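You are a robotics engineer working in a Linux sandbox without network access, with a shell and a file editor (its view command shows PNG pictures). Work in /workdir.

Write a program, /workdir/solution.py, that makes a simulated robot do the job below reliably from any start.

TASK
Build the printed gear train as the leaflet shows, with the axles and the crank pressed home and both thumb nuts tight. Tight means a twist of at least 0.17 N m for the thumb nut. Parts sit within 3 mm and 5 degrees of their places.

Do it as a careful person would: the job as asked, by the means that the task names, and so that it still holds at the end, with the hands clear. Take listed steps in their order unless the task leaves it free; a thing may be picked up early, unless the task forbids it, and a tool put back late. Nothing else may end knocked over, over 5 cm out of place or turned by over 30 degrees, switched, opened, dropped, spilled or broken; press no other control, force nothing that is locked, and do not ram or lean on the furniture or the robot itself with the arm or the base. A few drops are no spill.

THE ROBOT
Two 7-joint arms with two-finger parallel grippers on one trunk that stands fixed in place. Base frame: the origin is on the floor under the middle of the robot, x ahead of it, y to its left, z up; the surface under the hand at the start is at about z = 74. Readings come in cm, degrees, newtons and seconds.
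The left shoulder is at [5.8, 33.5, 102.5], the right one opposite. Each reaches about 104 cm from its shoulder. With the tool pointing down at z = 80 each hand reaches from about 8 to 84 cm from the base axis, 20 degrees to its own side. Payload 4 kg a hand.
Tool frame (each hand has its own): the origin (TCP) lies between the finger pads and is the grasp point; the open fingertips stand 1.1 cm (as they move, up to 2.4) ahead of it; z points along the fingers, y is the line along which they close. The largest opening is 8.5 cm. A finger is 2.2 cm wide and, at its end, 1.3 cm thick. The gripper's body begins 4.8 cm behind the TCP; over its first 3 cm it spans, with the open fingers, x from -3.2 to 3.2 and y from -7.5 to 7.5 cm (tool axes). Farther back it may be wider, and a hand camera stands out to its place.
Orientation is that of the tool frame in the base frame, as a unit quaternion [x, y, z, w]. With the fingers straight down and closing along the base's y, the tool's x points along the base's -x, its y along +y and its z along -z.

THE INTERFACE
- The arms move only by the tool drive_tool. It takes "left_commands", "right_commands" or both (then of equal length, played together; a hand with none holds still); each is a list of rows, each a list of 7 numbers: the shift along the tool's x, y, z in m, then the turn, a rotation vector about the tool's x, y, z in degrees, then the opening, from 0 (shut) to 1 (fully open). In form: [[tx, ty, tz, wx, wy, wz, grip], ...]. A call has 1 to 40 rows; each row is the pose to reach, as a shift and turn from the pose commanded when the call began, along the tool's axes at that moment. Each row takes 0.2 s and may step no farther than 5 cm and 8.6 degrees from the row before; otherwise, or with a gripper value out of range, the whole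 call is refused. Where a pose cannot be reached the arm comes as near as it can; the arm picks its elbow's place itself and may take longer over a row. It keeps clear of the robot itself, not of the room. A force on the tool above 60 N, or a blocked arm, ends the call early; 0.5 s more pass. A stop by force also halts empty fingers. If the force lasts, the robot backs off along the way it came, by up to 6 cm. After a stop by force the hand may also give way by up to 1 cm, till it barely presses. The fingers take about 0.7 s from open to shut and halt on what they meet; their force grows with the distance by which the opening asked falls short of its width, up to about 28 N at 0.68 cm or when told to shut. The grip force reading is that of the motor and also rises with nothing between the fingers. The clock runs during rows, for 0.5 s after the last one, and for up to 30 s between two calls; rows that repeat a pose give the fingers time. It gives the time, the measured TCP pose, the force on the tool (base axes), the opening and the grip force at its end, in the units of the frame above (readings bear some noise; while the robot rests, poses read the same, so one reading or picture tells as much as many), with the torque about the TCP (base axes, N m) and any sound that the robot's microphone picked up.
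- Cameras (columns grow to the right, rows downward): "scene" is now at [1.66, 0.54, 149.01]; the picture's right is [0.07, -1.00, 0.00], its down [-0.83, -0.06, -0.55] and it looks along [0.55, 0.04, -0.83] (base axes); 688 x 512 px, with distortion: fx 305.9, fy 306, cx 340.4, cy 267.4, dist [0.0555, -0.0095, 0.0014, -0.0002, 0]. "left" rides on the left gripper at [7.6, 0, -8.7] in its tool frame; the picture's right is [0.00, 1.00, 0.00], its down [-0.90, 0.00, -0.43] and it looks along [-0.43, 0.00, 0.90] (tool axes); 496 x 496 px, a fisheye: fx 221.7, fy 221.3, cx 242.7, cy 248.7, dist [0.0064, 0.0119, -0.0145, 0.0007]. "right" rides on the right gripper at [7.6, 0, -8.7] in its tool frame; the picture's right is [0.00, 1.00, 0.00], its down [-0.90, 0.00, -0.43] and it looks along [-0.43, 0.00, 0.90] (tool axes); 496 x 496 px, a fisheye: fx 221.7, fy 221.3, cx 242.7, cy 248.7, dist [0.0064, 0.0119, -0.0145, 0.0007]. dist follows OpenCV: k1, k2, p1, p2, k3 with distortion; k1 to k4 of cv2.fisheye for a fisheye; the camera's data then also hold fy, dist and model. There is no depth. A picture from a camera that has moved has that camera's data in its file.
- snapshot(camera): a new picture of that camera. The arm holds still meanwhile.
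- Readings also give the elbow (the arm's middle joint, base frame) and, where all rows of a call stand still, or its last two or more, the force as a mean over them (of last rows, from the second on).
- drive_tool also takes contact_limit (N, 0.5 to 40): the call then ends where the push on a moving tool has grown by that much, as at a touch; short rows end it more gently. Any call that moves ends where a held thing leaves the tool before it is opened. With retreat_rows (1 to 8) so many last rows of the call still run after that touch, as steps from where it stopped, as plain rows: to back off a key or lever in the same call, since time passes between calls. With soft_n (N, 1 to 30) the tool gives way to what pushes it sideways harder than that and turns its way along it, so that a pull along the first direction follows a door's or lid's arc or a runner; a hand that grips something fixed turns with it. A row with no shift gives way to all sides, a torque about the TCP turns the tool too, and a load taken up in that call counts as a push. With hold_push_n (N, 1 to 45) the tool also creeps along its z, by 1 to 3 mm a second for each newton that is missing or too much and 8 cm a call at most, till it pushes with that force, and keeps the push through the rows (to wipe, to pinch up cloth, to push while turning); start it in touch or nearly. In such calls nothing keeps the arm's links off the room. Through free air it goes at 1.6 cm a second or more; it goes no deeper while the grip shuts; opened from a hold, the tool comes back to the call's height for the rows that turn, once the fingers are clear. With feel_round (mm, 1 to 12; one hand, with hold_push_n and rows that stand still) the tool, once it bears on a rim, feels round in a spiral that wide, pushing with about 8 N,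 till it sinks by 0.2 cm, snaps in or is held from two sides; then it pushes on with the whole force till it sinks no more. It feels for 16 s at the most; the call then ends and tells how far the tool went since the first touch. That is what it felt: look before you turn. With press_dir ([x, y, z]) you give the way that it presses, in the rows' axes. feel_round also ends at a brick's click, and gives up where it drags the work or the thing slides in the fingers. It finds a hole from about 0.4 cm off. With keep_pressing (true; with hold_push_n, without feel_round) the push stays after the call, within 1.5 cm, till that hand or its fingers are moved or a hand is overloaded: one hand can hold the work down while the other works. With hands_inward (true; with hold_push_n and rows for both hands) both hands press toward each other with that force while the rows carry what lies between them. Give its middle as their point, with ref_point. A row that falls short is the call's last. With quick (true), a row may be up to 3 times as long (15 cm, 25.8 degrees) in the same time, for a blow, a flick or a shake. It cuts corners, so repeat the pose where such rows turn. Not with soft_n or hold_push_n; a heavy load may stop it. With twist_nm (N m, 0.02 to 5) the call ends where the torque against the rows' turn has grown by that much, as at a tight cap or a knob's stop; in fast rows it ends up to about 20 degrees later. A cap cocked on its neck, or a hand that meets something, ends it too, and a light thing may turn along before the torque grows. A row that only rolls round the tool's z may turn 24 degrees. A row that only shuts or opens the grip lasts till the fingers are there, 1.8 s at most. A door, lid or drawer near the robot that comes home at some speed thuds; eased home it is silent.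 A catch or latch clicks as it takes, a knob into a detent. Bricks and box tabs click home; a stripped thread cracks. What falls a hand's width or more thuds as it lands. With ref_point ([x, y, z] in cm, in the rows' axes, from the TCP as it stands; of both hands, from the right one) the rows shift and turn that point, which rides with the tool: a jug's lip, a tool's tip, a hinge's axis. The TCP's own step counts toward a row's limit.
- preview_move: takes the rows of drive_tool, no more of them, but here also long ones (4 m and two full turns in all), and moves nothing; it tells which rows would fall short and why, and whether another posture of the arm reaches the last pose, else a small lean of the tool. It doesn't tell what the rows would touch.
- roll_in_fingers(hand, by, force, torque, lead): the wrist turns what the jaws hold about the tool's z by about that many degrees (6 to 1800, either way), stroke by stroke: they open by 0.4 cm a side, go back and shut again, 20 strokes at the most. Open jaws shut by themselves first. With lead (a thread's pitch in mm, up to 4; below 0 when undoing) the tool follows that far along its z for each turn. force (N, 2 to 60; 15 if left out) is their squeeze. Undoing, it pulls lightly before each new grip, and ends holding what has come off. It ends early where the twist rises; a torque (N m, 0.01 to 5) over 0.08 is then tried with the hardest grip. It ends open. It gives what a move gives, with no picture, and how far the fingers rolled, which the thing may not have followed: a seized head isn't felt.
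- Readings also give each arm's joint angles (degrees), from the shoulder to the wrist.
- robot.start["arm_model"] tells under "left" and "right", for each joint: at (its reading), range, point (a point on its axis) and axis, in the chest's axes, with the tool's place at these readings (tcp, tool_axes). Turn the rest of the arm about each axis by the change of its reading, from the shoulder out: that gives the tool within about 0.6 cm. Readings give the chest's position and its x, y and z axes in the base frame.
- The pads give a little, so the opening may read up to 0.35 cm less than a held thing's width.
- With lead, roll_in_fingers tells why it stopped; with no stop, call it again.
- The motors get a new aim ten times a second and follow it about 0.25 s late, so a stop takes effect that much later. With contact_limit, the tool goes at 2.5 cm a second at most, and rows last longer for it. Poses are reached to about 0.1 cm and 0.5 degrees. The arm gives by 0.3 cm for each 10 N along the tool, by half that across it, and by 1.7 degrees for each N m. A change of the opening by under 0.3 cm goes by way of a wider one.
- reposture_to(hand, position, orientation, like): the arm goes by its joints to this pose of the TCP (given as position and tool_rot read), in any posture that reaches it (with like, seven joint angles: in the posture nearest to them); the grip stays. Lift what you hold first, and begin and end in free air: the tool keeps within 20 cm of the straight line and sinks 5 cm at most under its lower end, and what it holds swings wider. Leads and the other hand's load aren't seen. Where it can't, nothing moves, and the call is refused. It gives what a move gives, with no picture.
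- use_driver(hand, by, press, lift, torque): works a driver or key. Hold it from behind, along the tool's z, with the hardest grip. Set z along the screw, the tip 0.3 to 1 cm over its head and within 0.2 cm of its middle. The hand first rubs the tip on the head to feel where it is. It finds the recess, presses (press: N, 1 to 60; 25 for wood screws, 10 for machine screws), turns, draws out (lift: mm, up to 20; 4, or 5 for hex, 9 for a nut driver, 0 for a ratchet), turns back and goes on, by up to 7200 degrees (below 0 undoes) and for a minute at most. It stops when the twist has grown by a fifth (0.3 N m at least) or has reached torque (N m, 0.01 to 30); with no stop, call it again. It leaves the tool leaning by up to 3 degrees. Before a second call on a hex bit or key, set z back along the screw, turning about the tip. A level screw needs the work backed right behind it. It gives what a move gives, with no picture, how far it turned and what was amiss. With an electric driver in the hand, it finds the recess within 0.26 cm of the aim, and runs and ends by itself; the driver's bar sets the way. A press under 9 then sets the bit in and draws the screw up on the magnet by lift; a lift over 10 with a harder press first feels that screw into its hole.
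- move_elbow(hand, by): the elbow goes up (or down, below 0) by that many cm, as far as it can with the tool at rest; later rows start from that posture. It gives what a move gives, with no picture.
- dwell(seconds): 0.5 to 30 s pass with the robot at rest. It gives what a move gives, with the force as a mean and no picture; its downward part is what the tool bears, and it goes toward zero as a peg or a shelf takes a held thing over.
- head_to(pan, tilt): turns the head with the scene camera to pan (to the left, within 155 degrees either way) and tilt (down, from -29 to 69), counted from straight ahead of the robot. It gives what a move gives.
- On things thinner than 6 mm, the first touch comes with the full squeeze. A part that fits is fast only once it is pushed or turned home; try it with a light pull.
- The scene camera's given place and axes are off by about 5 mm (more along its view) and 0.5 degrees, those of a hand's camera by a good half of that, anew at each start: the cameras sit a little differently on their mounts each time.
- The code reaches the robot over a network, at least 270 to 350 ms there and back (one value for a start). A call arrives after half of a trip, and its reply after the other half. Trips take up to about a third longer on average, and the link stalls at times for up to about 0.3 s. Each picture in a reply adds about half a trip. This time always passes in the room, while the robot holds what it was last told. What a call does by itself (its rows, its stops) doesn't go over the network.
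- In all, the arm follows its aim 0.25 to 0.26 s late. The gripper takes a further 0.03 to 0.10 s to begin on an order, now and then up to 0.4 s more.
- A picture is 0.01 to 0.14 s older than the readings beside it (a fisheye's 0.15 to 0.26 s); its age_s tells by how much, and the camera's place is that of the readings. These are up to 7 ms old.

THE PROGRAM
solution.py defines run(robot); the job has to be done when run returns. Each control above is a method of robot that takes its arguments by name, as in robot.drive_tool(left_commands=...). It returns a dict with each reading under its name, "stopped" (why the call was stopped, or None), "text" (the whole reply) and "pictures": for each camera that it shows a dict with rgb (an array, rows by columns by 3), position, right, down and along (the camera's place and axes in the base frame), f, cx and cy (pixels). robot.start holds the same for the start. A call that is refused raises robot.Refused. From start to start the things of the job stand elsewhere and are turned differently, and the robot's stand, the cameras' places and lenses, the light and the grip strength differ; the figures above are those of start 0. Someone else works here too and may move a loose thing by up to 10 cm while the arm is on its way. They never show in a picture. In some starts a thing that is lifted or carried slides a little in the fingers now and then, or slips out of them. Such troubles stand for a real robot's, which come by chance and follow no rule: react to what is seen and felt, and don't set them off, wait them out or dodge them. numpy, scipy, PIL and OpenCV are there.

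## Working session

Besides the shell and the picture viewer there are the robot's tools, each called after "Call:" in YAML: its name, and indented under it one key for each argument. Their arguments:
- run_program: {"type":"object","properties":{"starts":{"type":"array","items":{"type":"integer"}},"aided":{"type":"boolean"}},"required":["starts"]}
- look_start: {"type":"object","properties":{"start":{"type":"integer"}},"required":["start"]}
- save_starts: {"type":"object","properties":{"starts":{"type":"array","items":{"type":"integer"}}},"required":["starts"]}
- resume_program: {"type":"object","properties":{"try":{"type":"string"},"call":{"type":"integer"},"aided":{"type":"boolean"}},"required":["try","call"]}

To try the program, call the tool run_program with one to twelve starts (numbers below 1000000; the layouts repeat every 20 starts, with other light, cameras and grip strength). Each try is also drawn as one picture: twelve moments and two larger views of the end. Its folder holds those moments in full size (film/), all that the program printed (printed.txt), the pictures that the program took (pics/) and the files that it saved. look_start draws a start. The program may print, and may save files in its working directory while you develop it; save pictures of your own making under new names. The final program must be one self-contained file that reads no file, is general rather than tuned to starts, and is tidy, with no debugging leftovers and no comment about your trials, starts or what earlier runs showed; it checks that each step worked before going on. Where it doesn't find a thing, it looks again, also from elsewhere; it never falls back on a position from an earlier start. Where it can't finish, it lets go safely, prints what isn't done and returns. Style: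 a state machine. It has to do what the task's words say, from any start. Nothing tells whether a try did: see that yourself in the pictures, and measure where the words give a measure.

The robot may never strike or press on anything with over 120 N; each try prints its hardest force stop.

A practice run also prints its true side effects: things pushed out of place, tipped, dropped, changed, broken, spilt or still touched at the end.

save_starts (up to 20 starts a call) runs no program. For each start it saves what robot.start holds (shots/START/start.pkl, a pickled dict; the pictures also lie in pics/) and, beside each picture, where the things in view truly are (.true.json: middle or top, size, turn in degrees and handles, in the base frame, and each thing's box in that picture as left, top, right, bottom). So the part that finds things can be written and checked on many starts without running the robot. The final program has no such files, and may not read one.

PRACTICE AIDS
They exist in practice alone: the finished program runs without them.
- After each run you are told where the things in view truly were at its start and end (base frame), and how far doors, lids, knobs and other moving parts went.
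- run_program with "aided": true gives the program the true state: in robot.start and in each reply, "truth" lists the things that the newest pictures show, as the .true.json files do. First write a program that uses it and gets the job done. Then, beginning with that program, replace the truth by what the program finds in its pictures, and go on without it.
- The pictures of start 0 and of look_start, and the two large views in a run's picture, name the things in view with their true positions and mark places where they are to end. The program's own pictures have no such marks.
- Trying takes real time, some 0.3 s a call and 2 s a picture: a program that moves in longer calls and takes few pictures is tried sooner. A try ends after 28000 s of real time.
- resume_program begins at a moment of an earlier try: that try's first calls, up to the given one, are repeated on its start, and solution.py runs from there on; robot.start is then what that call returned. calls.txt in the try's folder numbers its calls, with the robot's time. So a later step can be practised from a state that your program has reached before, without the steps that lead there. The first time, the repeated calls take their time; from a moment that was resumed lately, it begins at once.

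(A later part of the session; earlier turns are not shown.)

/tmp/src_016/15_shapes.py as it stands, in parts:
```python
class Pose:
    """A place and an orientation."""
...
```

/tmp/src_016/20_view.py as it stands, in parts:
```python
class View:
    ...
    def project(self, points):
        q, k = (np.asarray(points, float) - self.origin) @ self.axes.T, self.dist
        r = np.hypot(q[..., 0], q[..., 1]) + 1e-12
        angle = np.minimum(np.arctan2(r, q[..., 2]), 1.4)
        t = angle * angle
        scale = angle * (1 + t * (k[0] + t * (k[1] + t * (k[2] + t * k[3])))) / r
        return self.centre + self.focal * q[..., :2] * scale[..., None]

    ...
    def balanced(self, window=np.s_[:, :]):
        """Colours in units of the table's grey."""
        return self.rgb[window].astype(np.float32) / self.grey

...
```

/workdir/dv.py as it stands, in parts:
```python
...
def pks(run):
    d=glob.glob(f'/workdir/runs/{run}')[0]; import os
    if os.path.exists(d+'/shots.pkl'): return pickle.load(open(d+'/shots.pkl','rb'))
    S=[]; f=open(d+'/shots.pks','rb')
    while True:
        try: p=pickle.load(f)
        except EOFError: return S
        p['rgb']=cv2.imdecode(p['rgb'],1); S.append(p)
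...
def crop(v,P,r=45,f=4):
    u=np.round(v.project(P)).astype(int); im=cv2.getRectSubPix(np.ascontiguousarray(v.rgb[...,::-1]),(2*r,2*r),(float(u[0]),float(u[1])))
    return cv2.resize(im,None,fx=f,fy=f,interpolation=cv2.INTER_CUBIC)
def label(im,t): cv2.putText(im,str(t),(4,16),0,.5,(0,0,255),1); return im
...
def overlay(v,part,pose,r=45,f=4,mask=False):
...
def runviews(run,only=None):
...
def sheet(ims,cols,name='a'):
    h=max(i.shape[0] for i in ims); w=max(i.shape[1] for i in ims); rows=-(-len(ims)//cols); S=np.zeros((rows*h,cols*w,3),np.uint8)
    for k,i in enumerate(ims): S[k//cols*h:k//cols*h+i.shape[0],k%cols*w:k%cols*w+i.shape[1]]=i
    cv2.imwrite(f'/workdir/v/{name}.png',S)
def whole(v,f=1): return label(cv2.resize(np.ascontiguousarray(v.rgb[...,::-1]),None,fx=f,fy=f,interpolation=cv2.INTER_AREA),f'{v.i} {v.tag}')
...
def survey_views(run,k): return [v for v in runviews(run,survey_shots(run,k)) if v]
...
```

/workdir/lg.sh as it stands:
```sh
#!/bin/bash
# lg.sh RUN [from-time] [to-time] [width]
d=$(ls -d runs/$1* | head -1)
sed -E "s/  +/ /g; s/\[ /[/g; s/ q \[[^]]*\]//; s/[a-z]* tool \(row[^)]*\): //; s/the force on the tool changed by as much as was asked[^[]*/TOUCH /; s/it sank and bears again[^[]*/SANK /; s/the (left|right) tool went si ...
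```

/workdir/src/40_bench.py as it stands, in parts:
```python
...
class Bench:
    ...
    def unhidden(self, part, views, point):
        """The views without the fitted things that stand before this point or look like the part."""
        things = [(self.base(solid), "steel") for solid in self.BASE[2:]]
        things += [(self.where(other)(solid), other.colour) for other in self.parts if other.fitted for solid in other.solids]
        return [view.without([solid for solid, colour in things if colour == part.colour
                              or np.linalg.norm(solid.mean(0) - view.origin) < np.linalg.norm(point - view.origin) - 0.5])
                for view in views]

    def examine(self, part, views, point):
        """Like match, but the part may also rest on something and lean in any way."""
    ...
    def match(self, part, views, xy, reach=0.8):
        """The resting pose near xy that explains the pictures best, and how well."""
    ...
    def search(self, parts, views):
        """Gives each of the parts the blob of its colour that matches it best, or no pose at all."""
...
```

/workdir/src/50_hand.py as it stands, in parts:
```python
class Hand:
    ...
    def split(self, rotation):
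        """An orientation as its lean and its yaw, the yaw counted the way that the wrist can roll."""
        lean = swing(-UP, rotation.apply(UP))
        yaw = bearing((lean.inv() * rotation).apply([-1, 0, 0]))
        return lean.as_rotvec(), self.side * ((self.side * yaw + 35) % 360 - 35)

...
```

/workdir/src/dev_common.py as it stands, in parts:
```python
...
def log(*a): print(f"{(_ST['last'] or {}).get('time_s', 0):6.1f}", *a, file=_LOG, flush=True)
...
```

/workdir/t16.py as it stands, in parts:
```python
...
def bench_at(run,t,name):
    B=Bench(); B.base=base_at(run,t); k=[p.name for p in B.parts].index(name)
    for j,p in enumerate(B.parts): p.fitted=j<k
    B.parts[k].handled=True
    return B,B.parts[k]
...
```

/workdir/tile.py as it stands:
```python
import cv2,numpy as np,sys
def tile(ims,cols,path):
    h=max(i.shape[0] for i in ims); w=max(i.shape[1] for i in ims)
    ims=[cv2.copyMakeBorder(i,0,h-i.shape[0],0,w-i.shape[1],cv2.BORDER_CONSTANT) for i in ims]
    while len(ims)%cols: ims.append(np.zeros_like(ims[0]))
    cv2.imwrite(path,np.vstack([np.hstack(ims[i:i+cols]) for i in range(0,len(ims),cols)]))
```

```bash
cd /workdir && ./lg.sh 017_start66 1085 1320 150 | grep -vE "snap|LOOSE|== (pick|find|choose|recover)|cpu|grasp|w (8|4|5)\." | head -90
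```

```text
1097.5 found [45.84 -34.32 74.9 ] 0.0 0.0 true ([45.8, -34.3, 74.9], 0)
1113.0 r 2 [45.89 -34.18 77.5 ] F [-0.8 0.6 0.4] M [-0.01 0.01 0. ] w 2.95 
1114.5 r 3 {cl: 12} [46.01 -34.23 78.73] F [0.5 0.3 0.4] M [0.01 0.03 -0.01] w 2.95 
1114.5 == offer yellow gear
1119.5 r 21 [53.7 -8.19 85.63] F [1.3 0. -0.5] M [-0.01 0.02 0. ] w 2.95 
1121.9 r 4 {cl: 4} [53.92 -7.75 84.57] F [-0.4 -0.4 0.2] M [0.02 -0.01 0.02] w 2.95 
1122.9 r 1 [53.91 -7.9 84.6 ] F [-0.4 1. -0.1] M [0.03 -0.04 -0.02] w 2.95 
1123.9 r 1 [53.88 -8.03 84.84] F [-0.1 -0.7 -0.5] M [0.02 0.03 -0.02] w 2.95 
1123.9 base [53.39 -12.03 74. ] -96.56 true ([53.4, -12.1, 77.9], -96.0) held [-0.34 0. 3.5 ] [142.8 109.58 0. ] goal [53.86 -7.97 79.45]
1123.9 == enter yellow gear
1126.8 r 10 {cl: 2.5} [53.83 -7.88 83.77] F [0.1 -0.2 0.2] M [-0.05 0.04 -0.01] w 2.95 
1126.8 GAP enter yellow gear 4.32
1126.8 == lower yellow gear
1128.6 r 25 {cl: 2.8} [53.81 -8.02 82.8 ] F [-0.9 0. -1.1] M [0. -0.01 -0.02] w 2.95 stopped in row 5 (right hand): TOUCH 
1137.5 r 40 [53.92 -7.96 82.64] F [-0.1 0.6 -0.7] M [-0.03 0.02 0.03] w 2.95 
1138.7 r 21 {cl: 2.8} [53.92 -7.98 82.59] F [-0.2 0. -0.7] M [0. 0.02 0.02] w 2.95 stopped in row 2 (right hand): TOUCH 
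1147.6 r 40 [53.92 -7.96 82.44] F [-0.4 -1.7 -0.6] M [-0.07 0.05 -0.01] w 2.95 
1148.9 r 21 {cl: 2.8} [53.92 -8. 82.33] F [-0.3 -0.2 0. ] M [-0.04 0.04 -0.02] w 2.95 stopped in row 2 (right hand): TOUCH 
1148.9 GAP lower yellow gear 2.88
1148.9 == check yellow gear
1151.7 !! TROUBLE Misplaced the yellow gear is not on its seat
1151.7 CHECK yellow gear [0.88 0.74]
1154.0 == inspect yellow gear
1173.0 found [53.82 -8.27 77.89] 0.0 -141.0 true ([53.8, -8.3, 78.0], 3)
1189.5 r 2 [53.8 -8.1 80.39] F [-3.9 -1. 2.6] M [-0.03 0.06 -0.02] w 2.89 
1190.9 r 3 {cl: 12} [53.8 -8.16 81.59] F [-2.5 0. -3.7] M [0.05 0.14 0. ] w 2.89 
1190.9 == offer yellow gear
1193.4 r 8 [53.73 -8.2 85.48] F [0.7 -0.3 0.2] M [-0.03 0.02 -0.01] w 2.89 
1195.8 r 4 {cl: 4} [53.84 -7.87 84.68] F [0.3 1.1 0.1] M [0. 0. 0.] w 2.89 
1195.8 base [53.39 -12.05 74. ] -96.53 true ([53.4, -12.1, 77.9], -96.0) held [-0.37 0. 3.4 ] [90. -155.88 -0. ] goal [53.86 -7.96 79.35]
1195.8 == enter yellow gear
1198.6 r 10 {cl: 2.5} [53.83 -7.89 84.06] F [-0.2 -0.4 1.6] M [0.05 -0.01 -0.01] w 2.89 stopped in row 10 (right hand): TOUCH 
1209.5 r 4 {push: 5, feel: 4} [54.16 -7.97 83.06] F [-0.6 -0.8 0.9] M [0.01 0.06 0. ] w 2.89 stopped in row 4 (right hand): SANK ['[0.33, -0.06, -0.96
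1209.5 GAP enter yellow gear 3.71
1209.5 == lower yellow gear
1210.8 r 23 {cl: 2.8} [54.09 -7.95 83.03] F [-0.7 0.3 -0.7] M [-0.03 0.04 -0.02] w 2.89 stopped in row 2 (right hand): TOUCH 
1219.6 r 40 [53.95 -7.92 82.86] F [-1.6 -0.9 1.7] M [-0.03 0.07 -0.03] w 2.89 
1220.9 r 22 {cl: 2.8} [53.91 -7.94 82.83] F [-0.3 -0.6 -0.4] M [-0.03 0.06 0.02] w 2.89 stopped in row 2 (right hand): TOUCH 
1229.8 r 40 [53.91 -7.89 82.81] F [-0.9 -1.3 0.6] M [-0.06 0.04 0. ] w 2.89 
1231.0 r 22 {cl: 2.8} [53.88 -7.92 82.75] F [-1.1 -0.8 -0.4] M [-0.03 0.05 0. ] w 2.89 stopped in row 2 (right hand): TOUCH 
1231.0 GAP lower yellow gear 3.4
1231.0 == check yellow gear
1233.9 !! TROUBLE Misplaced the yellow gear is not on its seat
1233.9 CHECK yellow gear [0.92 0.76]
1236.1 == inspect yellow gear
1254.9 found [53.8 -8.28 77.86] 0.0 172.6 true ([53.7, -8.3, 78.0], 4)
1275.9 l 2 [53.75 -8.28 80.38] F [-1.7 0.3 -0.6] M [0.02 0.09 -0.01] w 2.88 
1277.3 l 3 {cl: 12} [53.75 -8.3 81.48] F [-3.6 -0.2 -4.5] M [0.04 0.15 0.02] w 2.88 
1277.3 == offer yellow gear
1279.6 l 7 [53.77 -8.43 85.35] F [0.3 -0.1 -0.6] M [0. -0.01 0.03] w 2.88 
1282.0 l 4 {cl: 4} [53.81 -8.45 84.65] F [-0.7 0. 0. ] M [-0.02 -0.03 -0.01] w 2.88 
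1283.2 l 1 [53.96 -8.34 84.66] F [-0.2 -0.8 -0.7] M [0.03 0.01 0. ] w 2.88 
1284.2 l 1 [53.79 -8.46 84.61] F [0. 0.5 0.2] M [-0.03 -0.05 -0.01] w 2.88 
1285.3 l 1 [53.82 -8.34 84.74] F [0.4 -0.3 -1. ] M [-0.04 -0.02 -0.01] w 2.88 
1285.3 base [53.41 -12.05 74. ] -96.47 true ([53.4, -12.1, 77.9], -96.0) held [-0.02 0. 3.42] [127.28 127.28 0. ] goal [53.83 -8.34 79.37]
1285.3 == enter yellow gear
1288.1 l 10 {cl: 2.5} [53.92 -8.27 83.66] F [-0.1 0.6 -0.2] M [-0.01 0. -0.02] w 2.88 
1288.1 GAP enter yellow gear 4.29
1288.1 == lower yellow gear
1290.1 l 25 {cl: 2.8} [53.75 -8.23 82.4 ] F [-0.3 1. 0. ] M [-0.01 0.03 -0.01] w 2.88 stopped in row 6 (left hand): TOUCH 
1299.0 l 40 [53.79 -8.31 82.33] F [-2.6 -0.9 2.1] M [0. 0.19 0.03] w 2.88 
1300.3 l 20 {cl: 2.8} [53.78 -8.3 82.31] F [-2.6 -0.8 1.2] M [-0.01 0.18 0.01] w 2.88 stopped in row 2 (left hand): TOUCH 
1309.1 l 40 [53.78 -8.31 82.28] F [-2.8 -0.1 1.3] M [0.01 0.2 0.03] w 2.88 
1310.5 l 20 {cl: 2.8} [53.74 -8.35 82.27] F [-2.2 0.7 0.3] M [0.02 0.12 0.06] w 2.88 stopped in row 2 (left hand): TOUCH 
1310.5 GAP lower yellow gear 2.9
1310.5 == check yellow gear
1311.9 l 2 [53.86 -8.36 82.24] F [-0.9 -0.5 0.3] M [0.03 -0.02 -0.01] w 3.92 
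1313.3 l 3 [53.92 -8.16 86.07] F [0.2 0.3 0.8] M [0. 0. 0.01] w 3.92 
1313.3 !! TROUBLE Misplaced the yellow gear is not on its seat
1313.3 CHECK yellow gear [0.77 0.91]
1315.5 == inspect yellow gear
```

```bash
cd /workdir && cat > t18.py <<'E'
from dv import *
run='017_start66'; S=pks(run); idx=[i for i,p in enumerate(S) if p['tag'] in('inspect yellow gear',)][:4]+[i for i,p in enumerate(S) if p['tag'] in('check yellow gear','offer yellow gear')][:4]
ims=[]
for v in runviews(run,idx):
    if v: ims.append(label(crop(v,np.array([53.9,-8.2,78.5]),53,3),f'{v.i} {v.tag}'))
sheet(ims,4)
E
python3 t18.py
```

```text
(no output)
```

View /workdir/v/a.png

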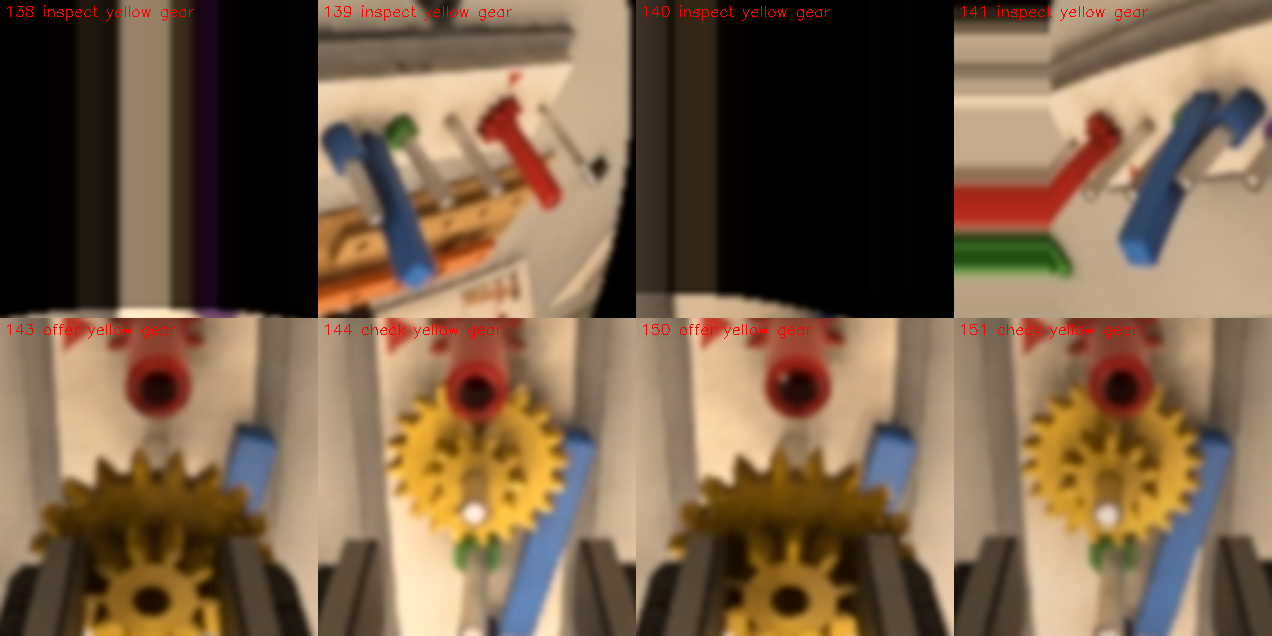

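```bash
cd /workdir && ./lg.sh 017_start60 1270 2220 150 | grep -E "==|TROUBLE|found|grasp|LOOSE|GAP|CHECK|w [012]\.[0-9]* *$" | grep -vE "== (choose|find crank|recover)" | head -70; grep -h "TROUBLE\|LOOSE blue spacer\|found" runs/017_start62/log.txt | awk '$1>340 && $1<900' | cut -c1-150
```

```text
1270.3 r 1 [42.4 -7.27 83.43] F [-0.5 -0.8 -4.2] M [0.01 0.04 -0.06] w 2.4 
1270.3 == check thumb nut 2
1274.6 CHECK thumb nut 2 [0.03 0.89]
1274.6 == find_standing crank
1282.2 found [64.47 -24.13 75.85] 0.0 11.0 true None
1282.2 == pick crank
1287.7 r 2 [64.47 -24.05 76.72] F [-0.2 0. 0.1] M [-0.02 0.02 -0.02] w 2.4 
1289.2 r 3 {cl: 12} [64.47 -24.06 78.04] F [-0.7 0.2 -0.8] M [-0.01 0. 0.03] w 2.4 
1289.2 grasp right (2.4, 0.3, 0.0, 16, True) 0 True 2.1
1289.2 == offer crank
1291.5 !! TROUBLE Slipped a part slipped out of the right hand
1293.5 r 5 [60.77 -17.97 86.07] F [-1.1 -0.9 -1.1] M [0.04 -0.02 -0.01] w 0.0 
1293.5 == survey crank
1370.2 LOOSE crank [63.06 -23.39 76.21] 28 -4 0.85
1370.2 == inspect crank
1409.5 found [63.1 -23.39 76.18] 27.7 -4.9 true None
1409.5 == pick crank
1425.6 r 2 [63.46 -23.5 77.16] F [0.1 0.1 -0.5] M [-0.01 0.01 -0.01] w 2.4 
1427.1 r 3 {cl: 12} [63.49 -23.51 78.46] F [-0.4 -0.3 0.3] M [0.02 -0.02 0.01] w 2.4 
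1427.1 grasp right (2.4, 0.3, 0.0, 16, True) -15 False 10.0
1427.1 == set_down crank
1431.7 r 9 [51.77 -21.07 79.97] F [0. 0.4 -1. ] M [0.01 -0.01 -0.01] w 2.4 
1443.2 == find_standing crank
1451.8 found [51.86 -20.98 75.85] 0.0 16.6 true None
1451.8 == pick crank
1458.7 r 2 [51.89 -21. 76.76] F [-0.3 -0.1 0.5] M [0.03 0. -0.03] w 2.42 
1460.2 r 3 {cl: 12} [51.85 -21.01 78.02] F [0.3 -0.1 1.2] M [-0.04 -0.02 0. ] w 2.42 
1460.2 grasp right (2.4, 0.3, 0.0, 16, True) 0 True 2.1
1460.2 == offer crank
1462.8 !! TROUBLE Slipped a part slipped out of the right hand
1464.5 r 4 [49.52 -12.42 86.07] F [-0.4 -0.5 -0.3] M [-0.02 0.01 -0.01] w 0.01 
1464.5 == survey crank
1537.6 LOOSE crank [52.51 -16.91 76.14] 21 0 0.69
1537.6 == inspect crank
1575.2 found [52.45 -16.98 76.05] 17.5 0.5 true None
1575.2 == pick crank
1590.2 r 2 [52.76 -17.04 77.11] F [0.4 0.1 0.2] M [0. 0.01 0. ] w 1.83 
1590.2 !! TROUBLE Lost the fingers did not close on the crank
1590.2 grasp right (2.4, 0.3, 0.0, 16, True) -15 False 9.5
1593.7 == survey crank
1665.7 LOOSE crank [52.22 -16.84 76.15] 21 29 0.73
1665.7 == inspect crank
1707.2 found [52.31 -16.97 76.11] 19.1 32.0 true None
1707.2 == pick crank
1725.7 r 2 [52.58 -16.95 77.17] F [0.4 -0.2 1.4] M [-0.01 -0.04 0.01] w 1.81 
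1725.7 !! TROUBLE Lost the fingers did not close on the crank
1725.7 grasp right (2.4, 0.3, 0.0, 16, True) -15 False 9.3
1729.2 == survey crank
1806.2 LOOSE crank [52.35 -16.3 76.14] 26 57 0.77
1806.2 == inspect crank
1846.5 found [52.58 -16.46 76.13] 20.0 61.1 true None
1846.5 == pick crank
1864.9 r 2 [52.83 -16.3 77.12] F [0.5 0.9 1.3] M [-0.03 -0.02 -0.02] w 1.78 
1864.9 !! TROUBLE Lost the fingers did not close on the crank
1864.9 grasp right (2.4, 0.3, 0.0, 16, True) -15 False 9.0
1868.6 == survey crank
1944.6 LOOSE crank [52.72 -15.87 76.05] 17 93 0.71
1944.6 == inspect crank
1986.0 found [52.64 -15.84 76.06] 17.7 90.8 true None
1986.0 == pick crank
2003.8 r 2 [52.72 -15.58 77.21] F [1.1 0. 1.4] M [-0.02 -0.04 0.01] w 1.83 
2003.8 !! TROUBLE Lost the fingers did not close on the crank
2003.8 grasp right (2.4, 0.3, 0.0, 16, True) -15 False 8.9
2008.1 == survey crank
2088.2 LOOSE crank [51.52 -15.87 75.72] 67 105 0.78
2088.2 == inspect crank
2113.1 r 21 [54.58 -10.46 86. ] F [0.2 0. 1.1] M [0.04 -0.02 0.02] w 2.21 
2115.1 r 6 [59.06 -14.82 85.89] F [-0.5 0.7 -0.1] M [-0.01 -0.02 -0.03] w 2.21 
2131.3 found [51.55 -16. 75.29] 86.6 104.2 true None
2131.3 == pick crank
 345.1 !! TROUBLE Misplaced the blue spacer is not on its seat
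 368.6 !! TROUBLE Lost the blue spacer is not where it was taken to be
 368.6   found [ 41.14 -12.23  76.85] 0.0 -90.3 true ([41.1, -12.2, 76.9], 0)
 441.3   LOOSE blue spacer [62.54 63.63 74.9 ] 0 0 0.38
 492.8 !! TROUBLE Lost the blue spacer is not where it was taken to be
 492.8   found [62.54 63.63 74.9 ] 0.0 0.0 true ([41.1, -8.4, 76.4], 0)
 564.3   LOOSE blue spacer [61.59 59.02 77.65] 5 -8 0.57
 618.4   found [61.57 59.05 77.36] 4.1 4.6 true ([41.1, -8.4, 76.4], 0)
 647.6   found [58.28 37.89 74.8 ] 90.0 0.3 true ([41.1, -8.4, 76.4], 0)
 668.3   found [58.33 37.75 76.94] 1.2 40.0 true ([41.1, -8.4, 76.4], 0)
 683.8 !! TROUBLE Lost the fingers did not close on the blue spacer
 769.0   LOOSE blue spacer [58.35 37.93 76.78] 4 -121 0.53
 821.4   found [58.32 37.94 76.89] 3.4 -7.6 true ([41.1, -8.4, 76.4], 0)
```

```bash
cd /workdir && ./lg.sh 017_start67 240 400 150 | grep -E "==|TROUBLE|found|grasp|LOOSE green sp|GAP|CHECK" | head -30; ./lg.sh 018_start64 140 283 330 | grep -vE "snap|w 8\.|LOOSE [a-or-z]" | tail -32
```

```text
 241.4 == enter axle 5
 248.2 GAP enter axle 5 0.05
 248.2 == check axle 5
 251.6 CHECK axle 5 None
 251.6 == choose axle 5
 251.6 == find green spacer
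 255.3 == find_standing green spacer
 255.3 !! TROUBLE Lost the green spacer cannot be looked at
 255.3 found [82.48 59.14 74.45] 0.0 0.0 true ([47.8, 18.1, 74.9], 0)
 255.3 == recover green spacer
 256.8 == survey green spacer
 308.1 LOOSE green spacer [81.95 59.5 74.8 ] 90 117 0.6
 308.1 == choose green spacer
 308.1 == find green spacer
 308.1 !! TROUBLE Lost no hand reaches the green spacer
 308.1 == recover green spacer
 330.6 == survey green spacer
 386.3 LOOSE green spacer [71.48 -31.69 74.45] 0 0 0.59
 386.3 == choose green spacer
 386.3 == find green spacer
 158.1 !! TROUBLE Lost the fingers met something beside the pillar 1
 158.1 grasp right (1.6, 1.5, 0.0, 90.0, True) 41 False 11.8
 158.1 == recover pillar 1
 159.5 r 2 [54.07 -12.59 78.21] F [-0.6 -0.1 -0.7] M [0. 0.01 -0.02] w 4.04 
 161.6 r 6 [54.15 -12.67 86.17] F [0.5 0.5 0.3] M [-0.03 0.02 0.02] w 4.04 
 161.6 == survey pillar 1
 215.2 base (array([36.62, 18.84, 74. ]), -83.36) mounts [0.218 0.208 0.797 0.341 -0.213 0.061] [-0.209 0.013 -0.499 -0.362 -0.118 -0.115] [0.04 0.08 0. ]
 215.2 LOOSE pillar 1 [60.5 -11.5 74.8] 90 45 0.83
 215.2 LOOSE pillar 2 [56.27 -20.56 75.9 ] 0 0 0.8
 215.2 cpu 12.3
 215.2 == choose pillar 1
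 215.2 == find pillar 1
 215.2 == inspect pillar 1
 230.0 r 13 [55.12 -16.9 86.12] F [0.1 -1. 0. ] M [0. 0.01 0.06] w 2.91 
 248.6 found [60.62 -11.51 74.58] 88.8 -81.7 true ([60.6, -11.5, 74.8], 90)
 248.6 == pick pillar 1
 256.8 r 27 [59.06 -13.05 78.63] F [0.4 0. -0.7] M [0.01 0.03 0. ] w 2.97 
 258.0 r 1 [59.06 -13.04 78.98] F [0.2 -0.9 -0.2] M [-0.01 -0.01 -0.02] w 2.97 
 260.4 r 7 {cl: 4} [59.11 -12.92 76.78] F [-0.7 -1.2 0.5] M [0.01 -0.03 0.03] w 2.97 
 262.0 r 2 [59.11 -12.92 76.79] F [0.1 -0.2 -0.1] M [0.02 -0.04 -0.02] w 1.62 
 263.6 r 3 {cl: 12} [59.12 -13.01 78.16] F [0.8 -0.3 0.5] M [0. -0.02 0.02] w 1.62 
 263.6 grasp right (1.6, 1.5, 0.0, 90.0, True) 43 False 12.9
 263.6 == set_down pillar 1
 276.5 r 34 [29.23 11.44 81.71] F [0.4 1.5 0.5] M [0.02 0.01 0.02] w 1.62 ['right hand out of reach, approached as far as the arm can: row 32 (row 32: the arm would meet the other arm; short by 1.0 cm and 2.0 degrees)']
 276.5 !! TROUBLE OutOfReach the right hand cannot reach its goal
 276.5 cpu 5.6
 276.5 == recover pillar 1
 280.9 r 18 {cl: 8} [29.24 11.42 87.01] F [-0.1 -0.7 0.4] M [-0.02 -0.04 0.02] w 1.62 
 280.9 == set_down pillar 1
 282.5 r 5 [28.75 11.73 84.67] F [1. -0.7 -0.3] M [0. 0.02 0.01] w 1.62 ['right hand out of reach, approached as far as the arm can: row 2 (row 2: the arm would meet the other arm; short by 1.1 cm and 1.0 degrees)']
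 282.5 !! TROUBLE OutOfReach the right hand cannot reach its goal
 282.5 == recover pillar 1
```

```bash
cd /workdir && cat > t18.py <<'E'
from dv import *
run='017_start60'; S=pks(run); ims=[]
for t0,t1,pt in ((1370,1410,(63.1,-23.4,75.3)),(1537,1576,(52.4,-17,75.3)),(2088,2132,(51.5,-16,75.3))):
    idx=[i for i,p in enumerate(S) if t0<p['t']<t1 and 'inspect' in p['tag']][:5]
    ims+=[label(crop(v,np.array(pt),50,3)[25:275,25:275].copy(),f'{v.i}') for v in runviews(run,idx) if v]
sheet(ims,5)
E
python3 t18.py
```

```text
(no output)
```

View /workdir/v/a.png

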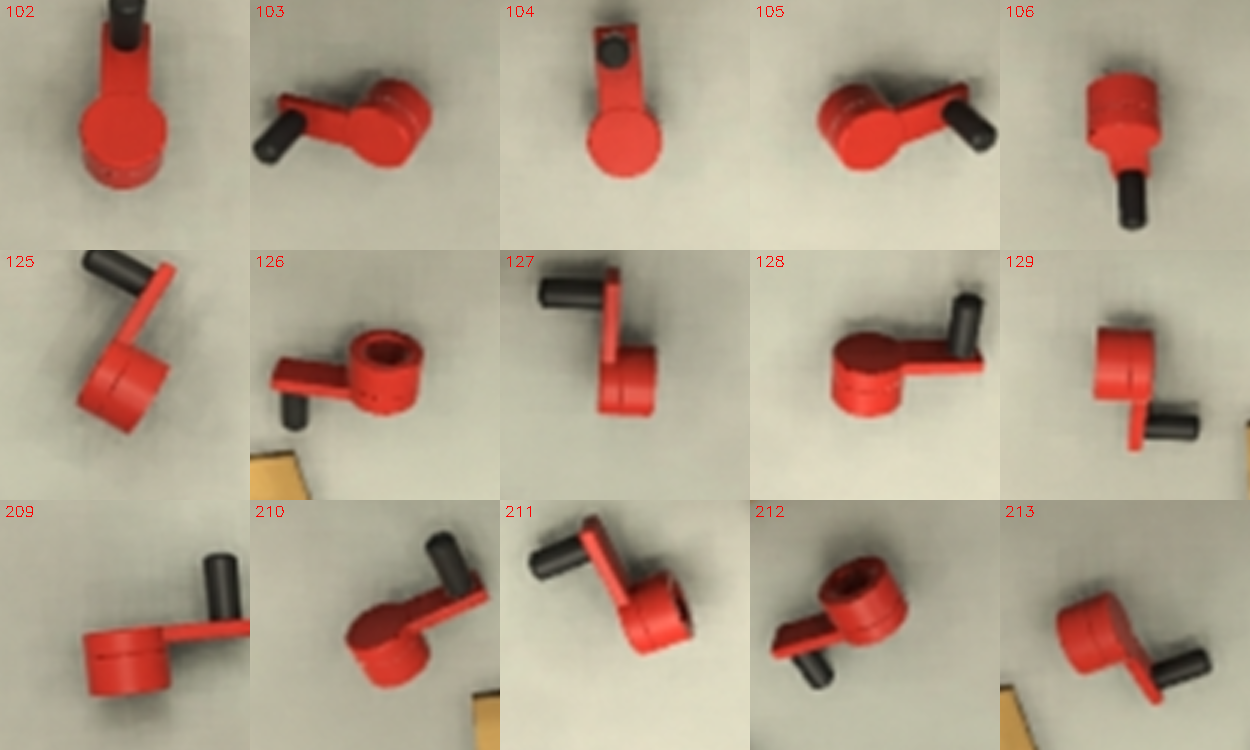

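```bash
cd /workdir && ./lg.sh 017_start65 255 275 150 | grep -v snap; cat > t18.py <<'E'
from dv import *
run='017_start65'; V=survey_views(run,1); print(len(V), V[0].tool.p)
print([(t['centre'],t['tilt'],t['yaw']) for t in V[0].truth if 'axle' in t['name']])
sheet([whole(v,0.8) for v in V[:6]],3)
E
python3 t18.py
```

```text
 255.1 l 6 [53.79 6.68 83.89] F [0.3 -0.4 -0.3] M [-0.01 0. -0.02] w 2.14 
 258.6 l 13 {cl: 4} [53.8 6.68 78.42] F [-0.6 -0.7 0.8] M [-0.01 -0.01 0.01] w 2.14 
 260.2 l 2 [53.79 6.68 78.42] F [-0.6 0.2 1. ] M [-0.02 -0.02 0.01] w 0.81 
 261.7 l 3 {cl: 12} [53.77 6.66 79.75] F [-0.2 0.4 0.1] M [0. -0.02 0.05] w 0.81 
 261.7 grasp left (0.8, 1.5, 0.0, 90.0, True) 0 True 0.3
 261.7 == offer axle 5
 264.2 l 14 [48.99 3.22 82.69] F [-0.9 -1.4 0.5] M [0.14 -0.06 0.02] w 0.01 stopped in row 8 (left hand): the held thing left the tool; the commanded 
 264.2 !! TROUBLE Slipped a part slipped out of the left hand
 264.2 base [43.13 5.94 74. ] -98.0 true ([43.1, 5.9, 77.9], -98.0) held [0.02 0. 3.92] [109.58 -142.8 0. ] goal [42.09 -1.47 78.87]
 264.2 == recover axle 5
 265.6 l 3 [49.11 3.35 85.98] F [-0.3 0.5 -0.3] M [0. 0.03 0.01] w 0.01 
 265.6 == survey axle 5
 269.0 l 12 [45.28 2.66 85.91] F [-0.3 0.5 -0.3] M [0. -0.03 -0.02] w 8.55 
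 273.5 l 15 [49.7 -0.44 86.06] F [-0.8 0. 0.1] M [0. 0.01 -0.02] w 8.55 
15 [45.28  2.66 85.91]
[([44.2, 13.3, 77.9], 0, 82.0), ([43.6, 9.6, 77.9], 0, 82.0), ([43.1, 5.9, 77.9], 0, 82.0), ([42.6, 2.2, 77.9], 1, 82.0)]
```

View /workdir/v/a.png

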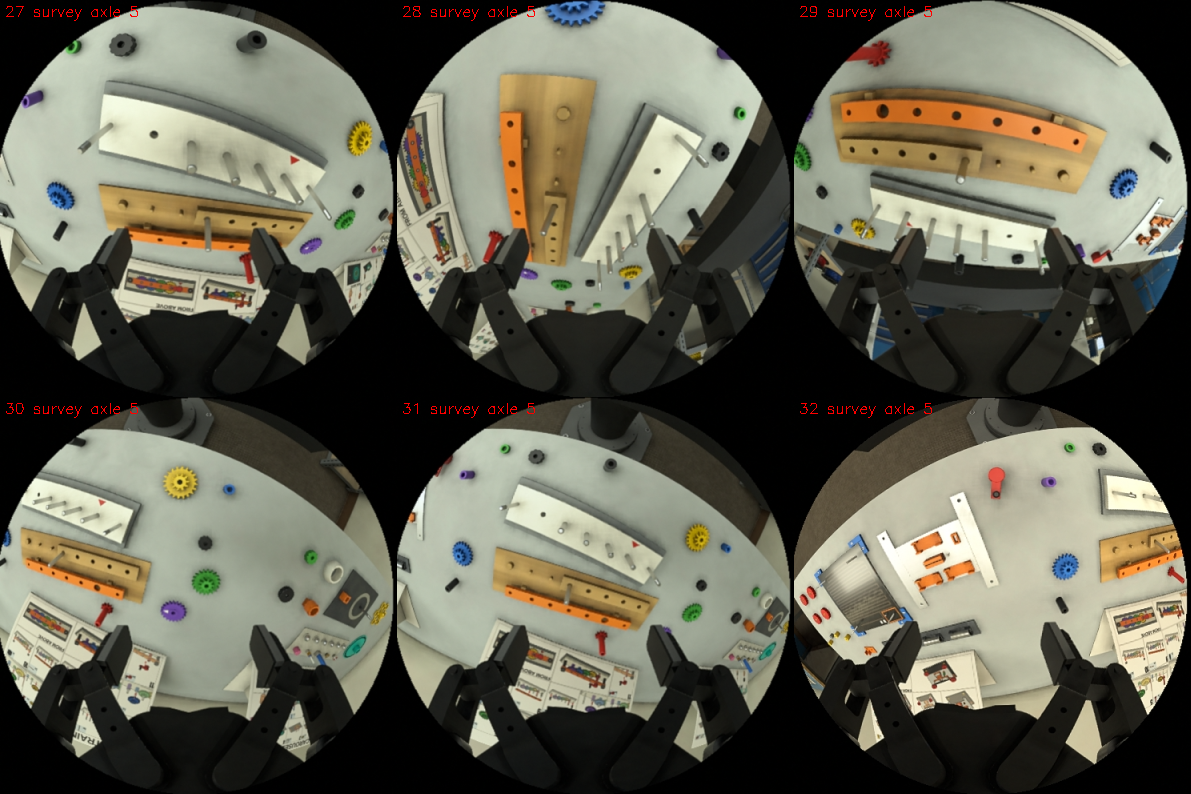

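```bash
cd /workdir && cat > st.py <<'E'
import sys,glob,re,collections
run=sys.argv[1]; R=collections.defaultdict(list)
for d in sorted(glob.glob(f'runs/{run}_*')):
    L=open(d+'/log.txt').read().split('\n'); blocks=[]
    for l in L:
        m=re.match(r'\s*([\d.]+) == (\w+) ?(.*)',l)
        if m: blocks.append([float(m[1]),m[2],m[3],[]])
        elif blocks: blocks[-1][3].append(l)
    s=d.split('start')[1]
    for b,n in zip(blocks,blocks[1:]):
        calls=[l for l in b[3] if re.search(r' [lr] \d+ ',l)]; dur=n[0]-b[0]
        gap=[l.split()[-1] for l in b[3] if 'GAP' in l]
        if b[1]=='lower': R['lower '+('gear' if 'gear' in b[2] else 'other')].append(f"{len(calls)}{'s'*sum(' 40 ' in c for c in calls)}" + (f"({s}:{gap[0]})" if gap and float(gap[0])>.35 else ''))
        if b[1]=='enter': R['enter '+re.sub(r'(yellow|green|blue|purple|output|thumb) | \d','',b[2])].append(f"{dur:.0f}"+('f' if any('feel' in c for c in calls) else ''))
        if b[1] in('lay_bridge','press','screw','tighten','set_down'): R[b[1]].append(f"{dur:.0f}")
        if b[1]=='inspect': R['inspect'].append(f"{s}:{b[2].replace(' ','')}")
for k,v in sorted(R.items()): print(k,' '.join(v))
E
python3 st.py 017 | cut -c1-900
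```

```text
enter axle 14f 6f 6f 13f 6f 7f 7f 7f 6f 6f 6f 10f 6f 7f 6f 11f 7f 7f 5f 13f 7f 6f 8f 8f 6f 7f 7f 6f 13f 8f 7f 7f 8f 6f 6f 8f 7f 6f 7f 6f 7f 6f 8f 6f 6f 6f 6f 7f 6f 7f 7f 13f 6f 13f 11f 13f 11f 12f 7f
enter crank 6f 6f 5f 5f 5f 5f 15f 5f 6f
enter gear 3 3 3 7f 3 3 3 3 20f 3 3 3 3 11f 3 3 3 22f 3 3 3 22f 3 14f 3 20f 3 13f 3 3 10f 3 10f 10f 3 10f 14f 3 13f 3 3 3 14f 3 3 3 3 3 7f 3 3 3 6f
enter nut 10f 21f 6f 5f 7f 6f 6f 4 4 10f 12f 4 6f 4 20f 12f 7f 21f
enter pillar 3 11f 18f 3 12f 12f 3 11f 3 3 12f 3 12f 3 3 3 3 3
enter pinion 10f 3 10f 10f 12f 15f 3 3 3 11f
enter spacer 3 15f 3 13f 3 10f 10f 10f 5f 10f 10f 14f 14f 3 3 15f 10f 3 21f 19f 10f 11f 3 14f 10f 3 15f 16f 3 10f 14f 10f 14f 14f
inspect 60:crank 60:crank 60:crank 60:crank 60:crank 60:crank 61:purplespacer 61:pinion 62:bluespacer 62:bluespacer 62:bluespacer 62:bluespacer 62:bluespacer 62:yellowgear 62:pillar1 63:pillar2 64:pillar1 66:bluespacer 66:bluespacer 66:bluespacer 66:bluespacer 66:bluespacer 66:pinion 66:yellowgear 66:yellowgear 66:yellowgear 66:yellowgear 66:yellowgear 66:yellowgear 66:yellowgear 66:yellowgear 66:yellowgear 66:yellowgear 66:yellowgear 66:yellowgear 66:yellowgear 66:yellowgear 67:pinion 67:yellowgear 67:pillar2 67:thumbnut1 67:thumbnut2 68:pinion 68:greengear 68:greengear 71:greenspacer 71:bluespacer 71:bluespacer 71:bluespacer 71:bluespacer 71:bluespacer 71:bluespacer
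lay_bridge 44 22 96 35 44 58 62 21 30 44
lower gear 1 1 1 0 4ss 1 4 1 5ss(62:2.41) 5ss(62:2.79) 10 4 1 22 1 1 0 4 1 1 0 5ss(66:2.88) 5ss(66:3.4) 5ss(66:2.9) 5ss(66:3.23) 5ss(66:3.57) 8ss(66:0.99) 5ss(66:1.25) 23s(66:1.09) 5ss(66:3.19) 5ss(66:1.17) 14ss(66:1.11) 5ss(66:3.49) 5ss(66:2.04) 24(66:1.25) 8ss(67:0.91) 3s 1 4 1 2(68:0.86) 1 1 1 1s 1 0 1 4 1 0
lower other 1 0 1 0 1 0 0 1 0 1 0 5sss 0 0 5ssss(62:4.04) 0 0 0 0 0 0 0 0 5ss(63:1.24) 0 1 1 0 0 3s 3s 0 1 5ss(66:2.16) 0 0 0 0 1 1 0 1 0 0 1s 1 0 1 0 0 3s 1 5ss(69:0.38) 5ss(69:0.8) 0 0 0 0 5ss(70:0.68) 1 0 0
press 14 13 14 14 14
screw 187 182 175 181 194 178 195 176 193 193 194 176 193 175 194 284 199 208
set_down 16 23 16 9 15 17 10 15 16 11 11
tighten 71 49 70 47 74 51 72 49 73 50 70 49 70 48 68 46 71 48
```

```bash
cd /workdir && cat > t19.py <<'E'
from t16 import *
import re
def inspects(run):
    L=open(glob.glob(f'runs/{run}*')[0]+'/log.txt').read().split('\n'); out=[]; cur=None
    for l in L:
        m=re.match(r'\s*([\d.]+) == (\w+) ?(.*)',l)
        if m:
            cur=dict(t=float(m[1]),name=m[3],idx=[]) if m[2]=='inspect' else None
            if cur: out.append(cur)
        elif cur:
            m=re.search(r'snap (\d+)',l)
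            if m: cur['idx'].append(int(m[1]))
            m=re.search(r'found \[([^\]]*)\] (\S+) .* true (.*)',l)
            if m: cur['pt']=np.array(m[1].split(),float); cur['tilt']=m[2]; cur['true']=m[3]
    return out
if __name__=='__main__':
  for s in sys.argv[2:]:
    run=f'{sys.argv[1]}_start{s}'; I=inspects(run); seen=collections.Counter() if 0 else {}
    for c in I:
        seen[c['name']]=seen.get(c['name'],0)+1
        if (seen[c['name']]>2 and 'yellow' in c['name']) or not c['idx']: continue
        V=[v for v in runviews(run,c['idx']) if v]; B,part=bench_at(run,c['t'],c['name']); B.rack=Pose((200,0,74))
        t=time.time(); pose,ov=B.examine(part,V,c['pt']); print(s,int(c['t']),c['name'],len(V),pose(part.middle),round(pose.tilt),round(ov,2),f'{time.time()-t:.0f}s | was',c['pt'],c['tilt'],c['true'])
E
python3 t19.py 017 60 61 62 63 64 66 67 68 71
```

```text
60 1370 crank 5 [ 63.09 -23.39  76.18] 28 0.94 4s | was [ 63.1  -23.39  76.18] 27.7 None
60 1537 crank 5 [ 52.44 -17.03  76.05] 18 0.74 4s | was [ 52.45 -16.98  76.05] 17.5 None
60 1665 crank 5 [ 52.3  -16.97  76.1 ] 18 0.76 4s | was [ 52.31 -16.97  76.11] 19.1 None
60 1806 crank 5 [ 52.55 -16.43  76.13] 20 0.77 4s | was [ 52.58 -16.46  76.13] 20.0 None
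60 1944 crank 5 [ 52.64 -15.83  76.07] 18 0.74 4s | was [ 52.64 -15.84  76.06] 17.7 None
60 2088 crank 5 [ 52.34 -15.46  76.12] 19 0.76 4s | was [ 51.55 -16.    75.29] 86.6 None
61 391 purple spacer 5 [ 68.36 -14.56  75.35] 0 0.88 1s | was [ 68.36 -14.56  75.35] 0.0 ([68.4, -14.6, 75.3], 0)
61 512 pinion 5 [58.35 31.48 77.  ] 0 0.86 2s | was [58.35 31.47 77.  ] 0.0 ([58.4, 31.5, 77.0], 0)
62 347 blue spacer 5 [ 41.13 -12.24  76.47] 0 0.28 1s | was [ 41.14 -12.23  76.85] 0.0 ([41.1, -12.2, 76.9], 0)
62 477 blue spacer 4 [59.97 62.58 70.86] 26 0.13 1s | was [62.54 63.63 74.9 ] 0.0 ([41.1, -8.4, 76.4], 0)
62 564 blue spacer 5 [61.57 59.06 77.36] 4 0.72 1s | was [61.57 59.05 77.36] 4.1 ([41.1, -8.4, 76.4], 0)
62 647 blue spacer 5 [58.33 37.75 76.94] 1 0.69 1s | was [58.33 37.75 76.94] 1.2 ([41.1, -8.4, 76.4], 0)
62 769 blue spacer 5 [58.31 37.94 76.9 ] 4 0.66 1s | was [58.32 37.94 76.89] 3.4 ([41.1, -8.4, 76.4], 0)
62 1060 yellow gear 4 [41.15 -4.68 77.67] 0 0.87 3s | was [41.16 -4.68 77.76] 0.0 ([41.1, -4.7, 77.8], 2)
62 1284 pillar 1 5 [ 62.64 -24.95  75.9 ] 0 0.89 1s | was [ 62.65 -24.95  75.9 ] 0.0 ([62.6, -25.0, 75.9], 0)
63 766 pillar 2 4 [42.92 -7.57 75.9 ] 0 0.92 1s | was [42.92 -7.58 75.9 ] 0.0 ([42.9, -7.6, 75.9], 0)
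64 587 pillar 1 4 [ 54.08 -10.33  74.53] 77 0.81 1s | was [ 54.07 -10.36  74.8 ] 90.0 ([54.1, -10.4, 74.8], 90)
66 327 blue spacer 5 [ 53.07 -15.61  76.32] 0 0.29 1s | was [ 53.09 -15.59  76.85] 0.0 ([53.1, -15.6, 76.9], 0)
66 426 blue spacer 5 [ 53.12 -15.59  76.34] 0 0.17 1s | was [ 53.02 -16.7   71.66] 18.4 ([53.1, -15.6, 76.9], 0)
66 670 blue spacer 5 [71.59 58.92 77.26] 5 0.75 2s | was [71.59 58.92 77.27] 4.7 ([53.5, -11.9, 76.4], 0)
66 720 blue spacer 5 [69.05 35.76 76.97] 4 0.7 1s | was [69.05 35.76 76.95] 3.3 ([53.5, -11.9, 76.4], 0)
66 834 blue spacer 5 [69.31 35.54 76.94] 3 0.67 1s | was [69.3  35.54 76.94] 2.8 ([53.5, -11.9, 76.4], 0)
66 1015 pinion 4 [43.35 -8.2  77.  ] 0 0.84 2s | was [43.35 -8.19 77.  ] 0.0 ([43.3, -8.2, 77.0], 0)
66 1076 yellow gear 5 [ 45.84 -34.32  74.9 ] 0 0.91 2s | was [ 45.84 -34.32  74.9 ] 0.0 ([45.8, -34.3, 74.9], 0)
66 1154 yellow gear 5 [53.78 -8.2  77.9 ] 9 0.89 3s | was [53.82 -8.27 77.89] 0.0 ([53.8, -8.3, 78.0], 3)
67 530 pinion 5 [58.19 21.19 77.  ] 0 0.86 2s | was [58.19 21.19 77.  ] 0.0 ([58.2, 21.2, 77.0], 0)
67 598 yellow gear 5 [ 43.02 -20.05  74.9 ] 0 0.91 2s | was [ 43.03 -20.04  74.9 ] 0.0 ([43.1, -20.0, 74.9], 0)
67 935 pillar 2 4 [38.93 -9.25 75.9 ] 0 0.86 1s | was [38.93 -9.25 75.9 ] 0.0 ([38.9, -9.3, 75.9], 0)
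67 1075 thumb nut 1 5 [71.2  -3.28 74.39] 0 0.93 1s | was [71.2  -3.28 74.4 ] 0.0 None
67 1441 thumb nut 2 5 [ 39.07 -35.65  74.41] 0 0.93 1s | was [ 39.08 -35.65  74.4 ] 0.0 None
68 373 pinion 5 [59.63 19.83 77.  ] 0 0.86 2s | was [59.63 19.84 77.  ] 0.0 ([59.7, 19.9, 77.0], 0)
68 516 green gear 4 [46.04 -3.7  78.44] 0 0.84 2s | was [46.04 -3.69 78.43] 0.0 ([46.0, -3.7, 78.6], 2)
68 625 green gear 4 [46.13 -3.7  77.69] 0 0.76 3s | was [46.12 -3.69 77.7 ] 0.0 ([46.1, -3.6, 77.8], 0)
71 299 green spacer 5 [70.75 53.18 74.45] 0 0.0 1s | was [70.72 53.18 74.8 ] 90.0 ([28.9, 4.1, 74.9], 0)
71 490 blue spacer 4 [ 35.92 -10.79  76.67] 0 0.38 1s | was [ 36.01 -10.77  76.85] 0.0 ([35.9, -10.8, 76.9], 1)
71 570 blue spacer 4 [ 35.92 -10.79  76.8 ] 0 0.4 1s | was [ 35.96 -11.19  75.37] 10.5 ([35.9, -10.8, 76.9], 1)
71 681 blue spacer 4 [ 35.94 -10.79  76.77] 0 0.37 1s | was [ 35.94 -11.16  75.22] 4.4 ([35.9, -10.8, 76.9], 1)
71 792 blue spacer 4 [ 35.9  -10.76  76.81] 4 0.45 1s | was [ 35.94 -11.23  74.9 ] 0.0 ([35.9, -10.8, 76.9], 1)
71 903 blue spacer 4 [ 35.94 -10.78  76.79] 0 0.42 1s | was [ 35.95 -11.23  74.9 ] 0.0 ([35.9, -10.8, 76.9], 1)
71 1015 blue spacer 4 [ 35.91 -10.78  76.79] 0 0.37 1s | was [ 35.95 -11.22  74.9 ] 0.0 ([35.9, -10.8, 76.9], 1)
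```

```bash
cd /workdir && cat > t18.py <<'E'
from t19 import *
ims=[]
for s in (62,66):
    run=f'017_start{s}'; c=inspects(run)[0]; V=[v for v in runviews(run,c['idx']) if v]; B,part=bench_at(run,c['t'],c['name']); seat=B.base*part.seat
    U=B.unhidden(part,V,seat(part.middle))
    ims+=[overlay(v,part,seat,30,4) for v in V]+[overlay(v,part,seat,30,4,True) for v in U]
    print(V[0].grey, V[0].balanced()[tuple(np.round(V[1].project(seat([0,0,0.9]))).astype(int)[::-1])])
sheet(ims,5)
E
python3 t18.py
```

```text
[167. 158. 133.] [0.9  0.91 0.91]
[206. 180. 149.] [0.96 0.96 0.95]
```

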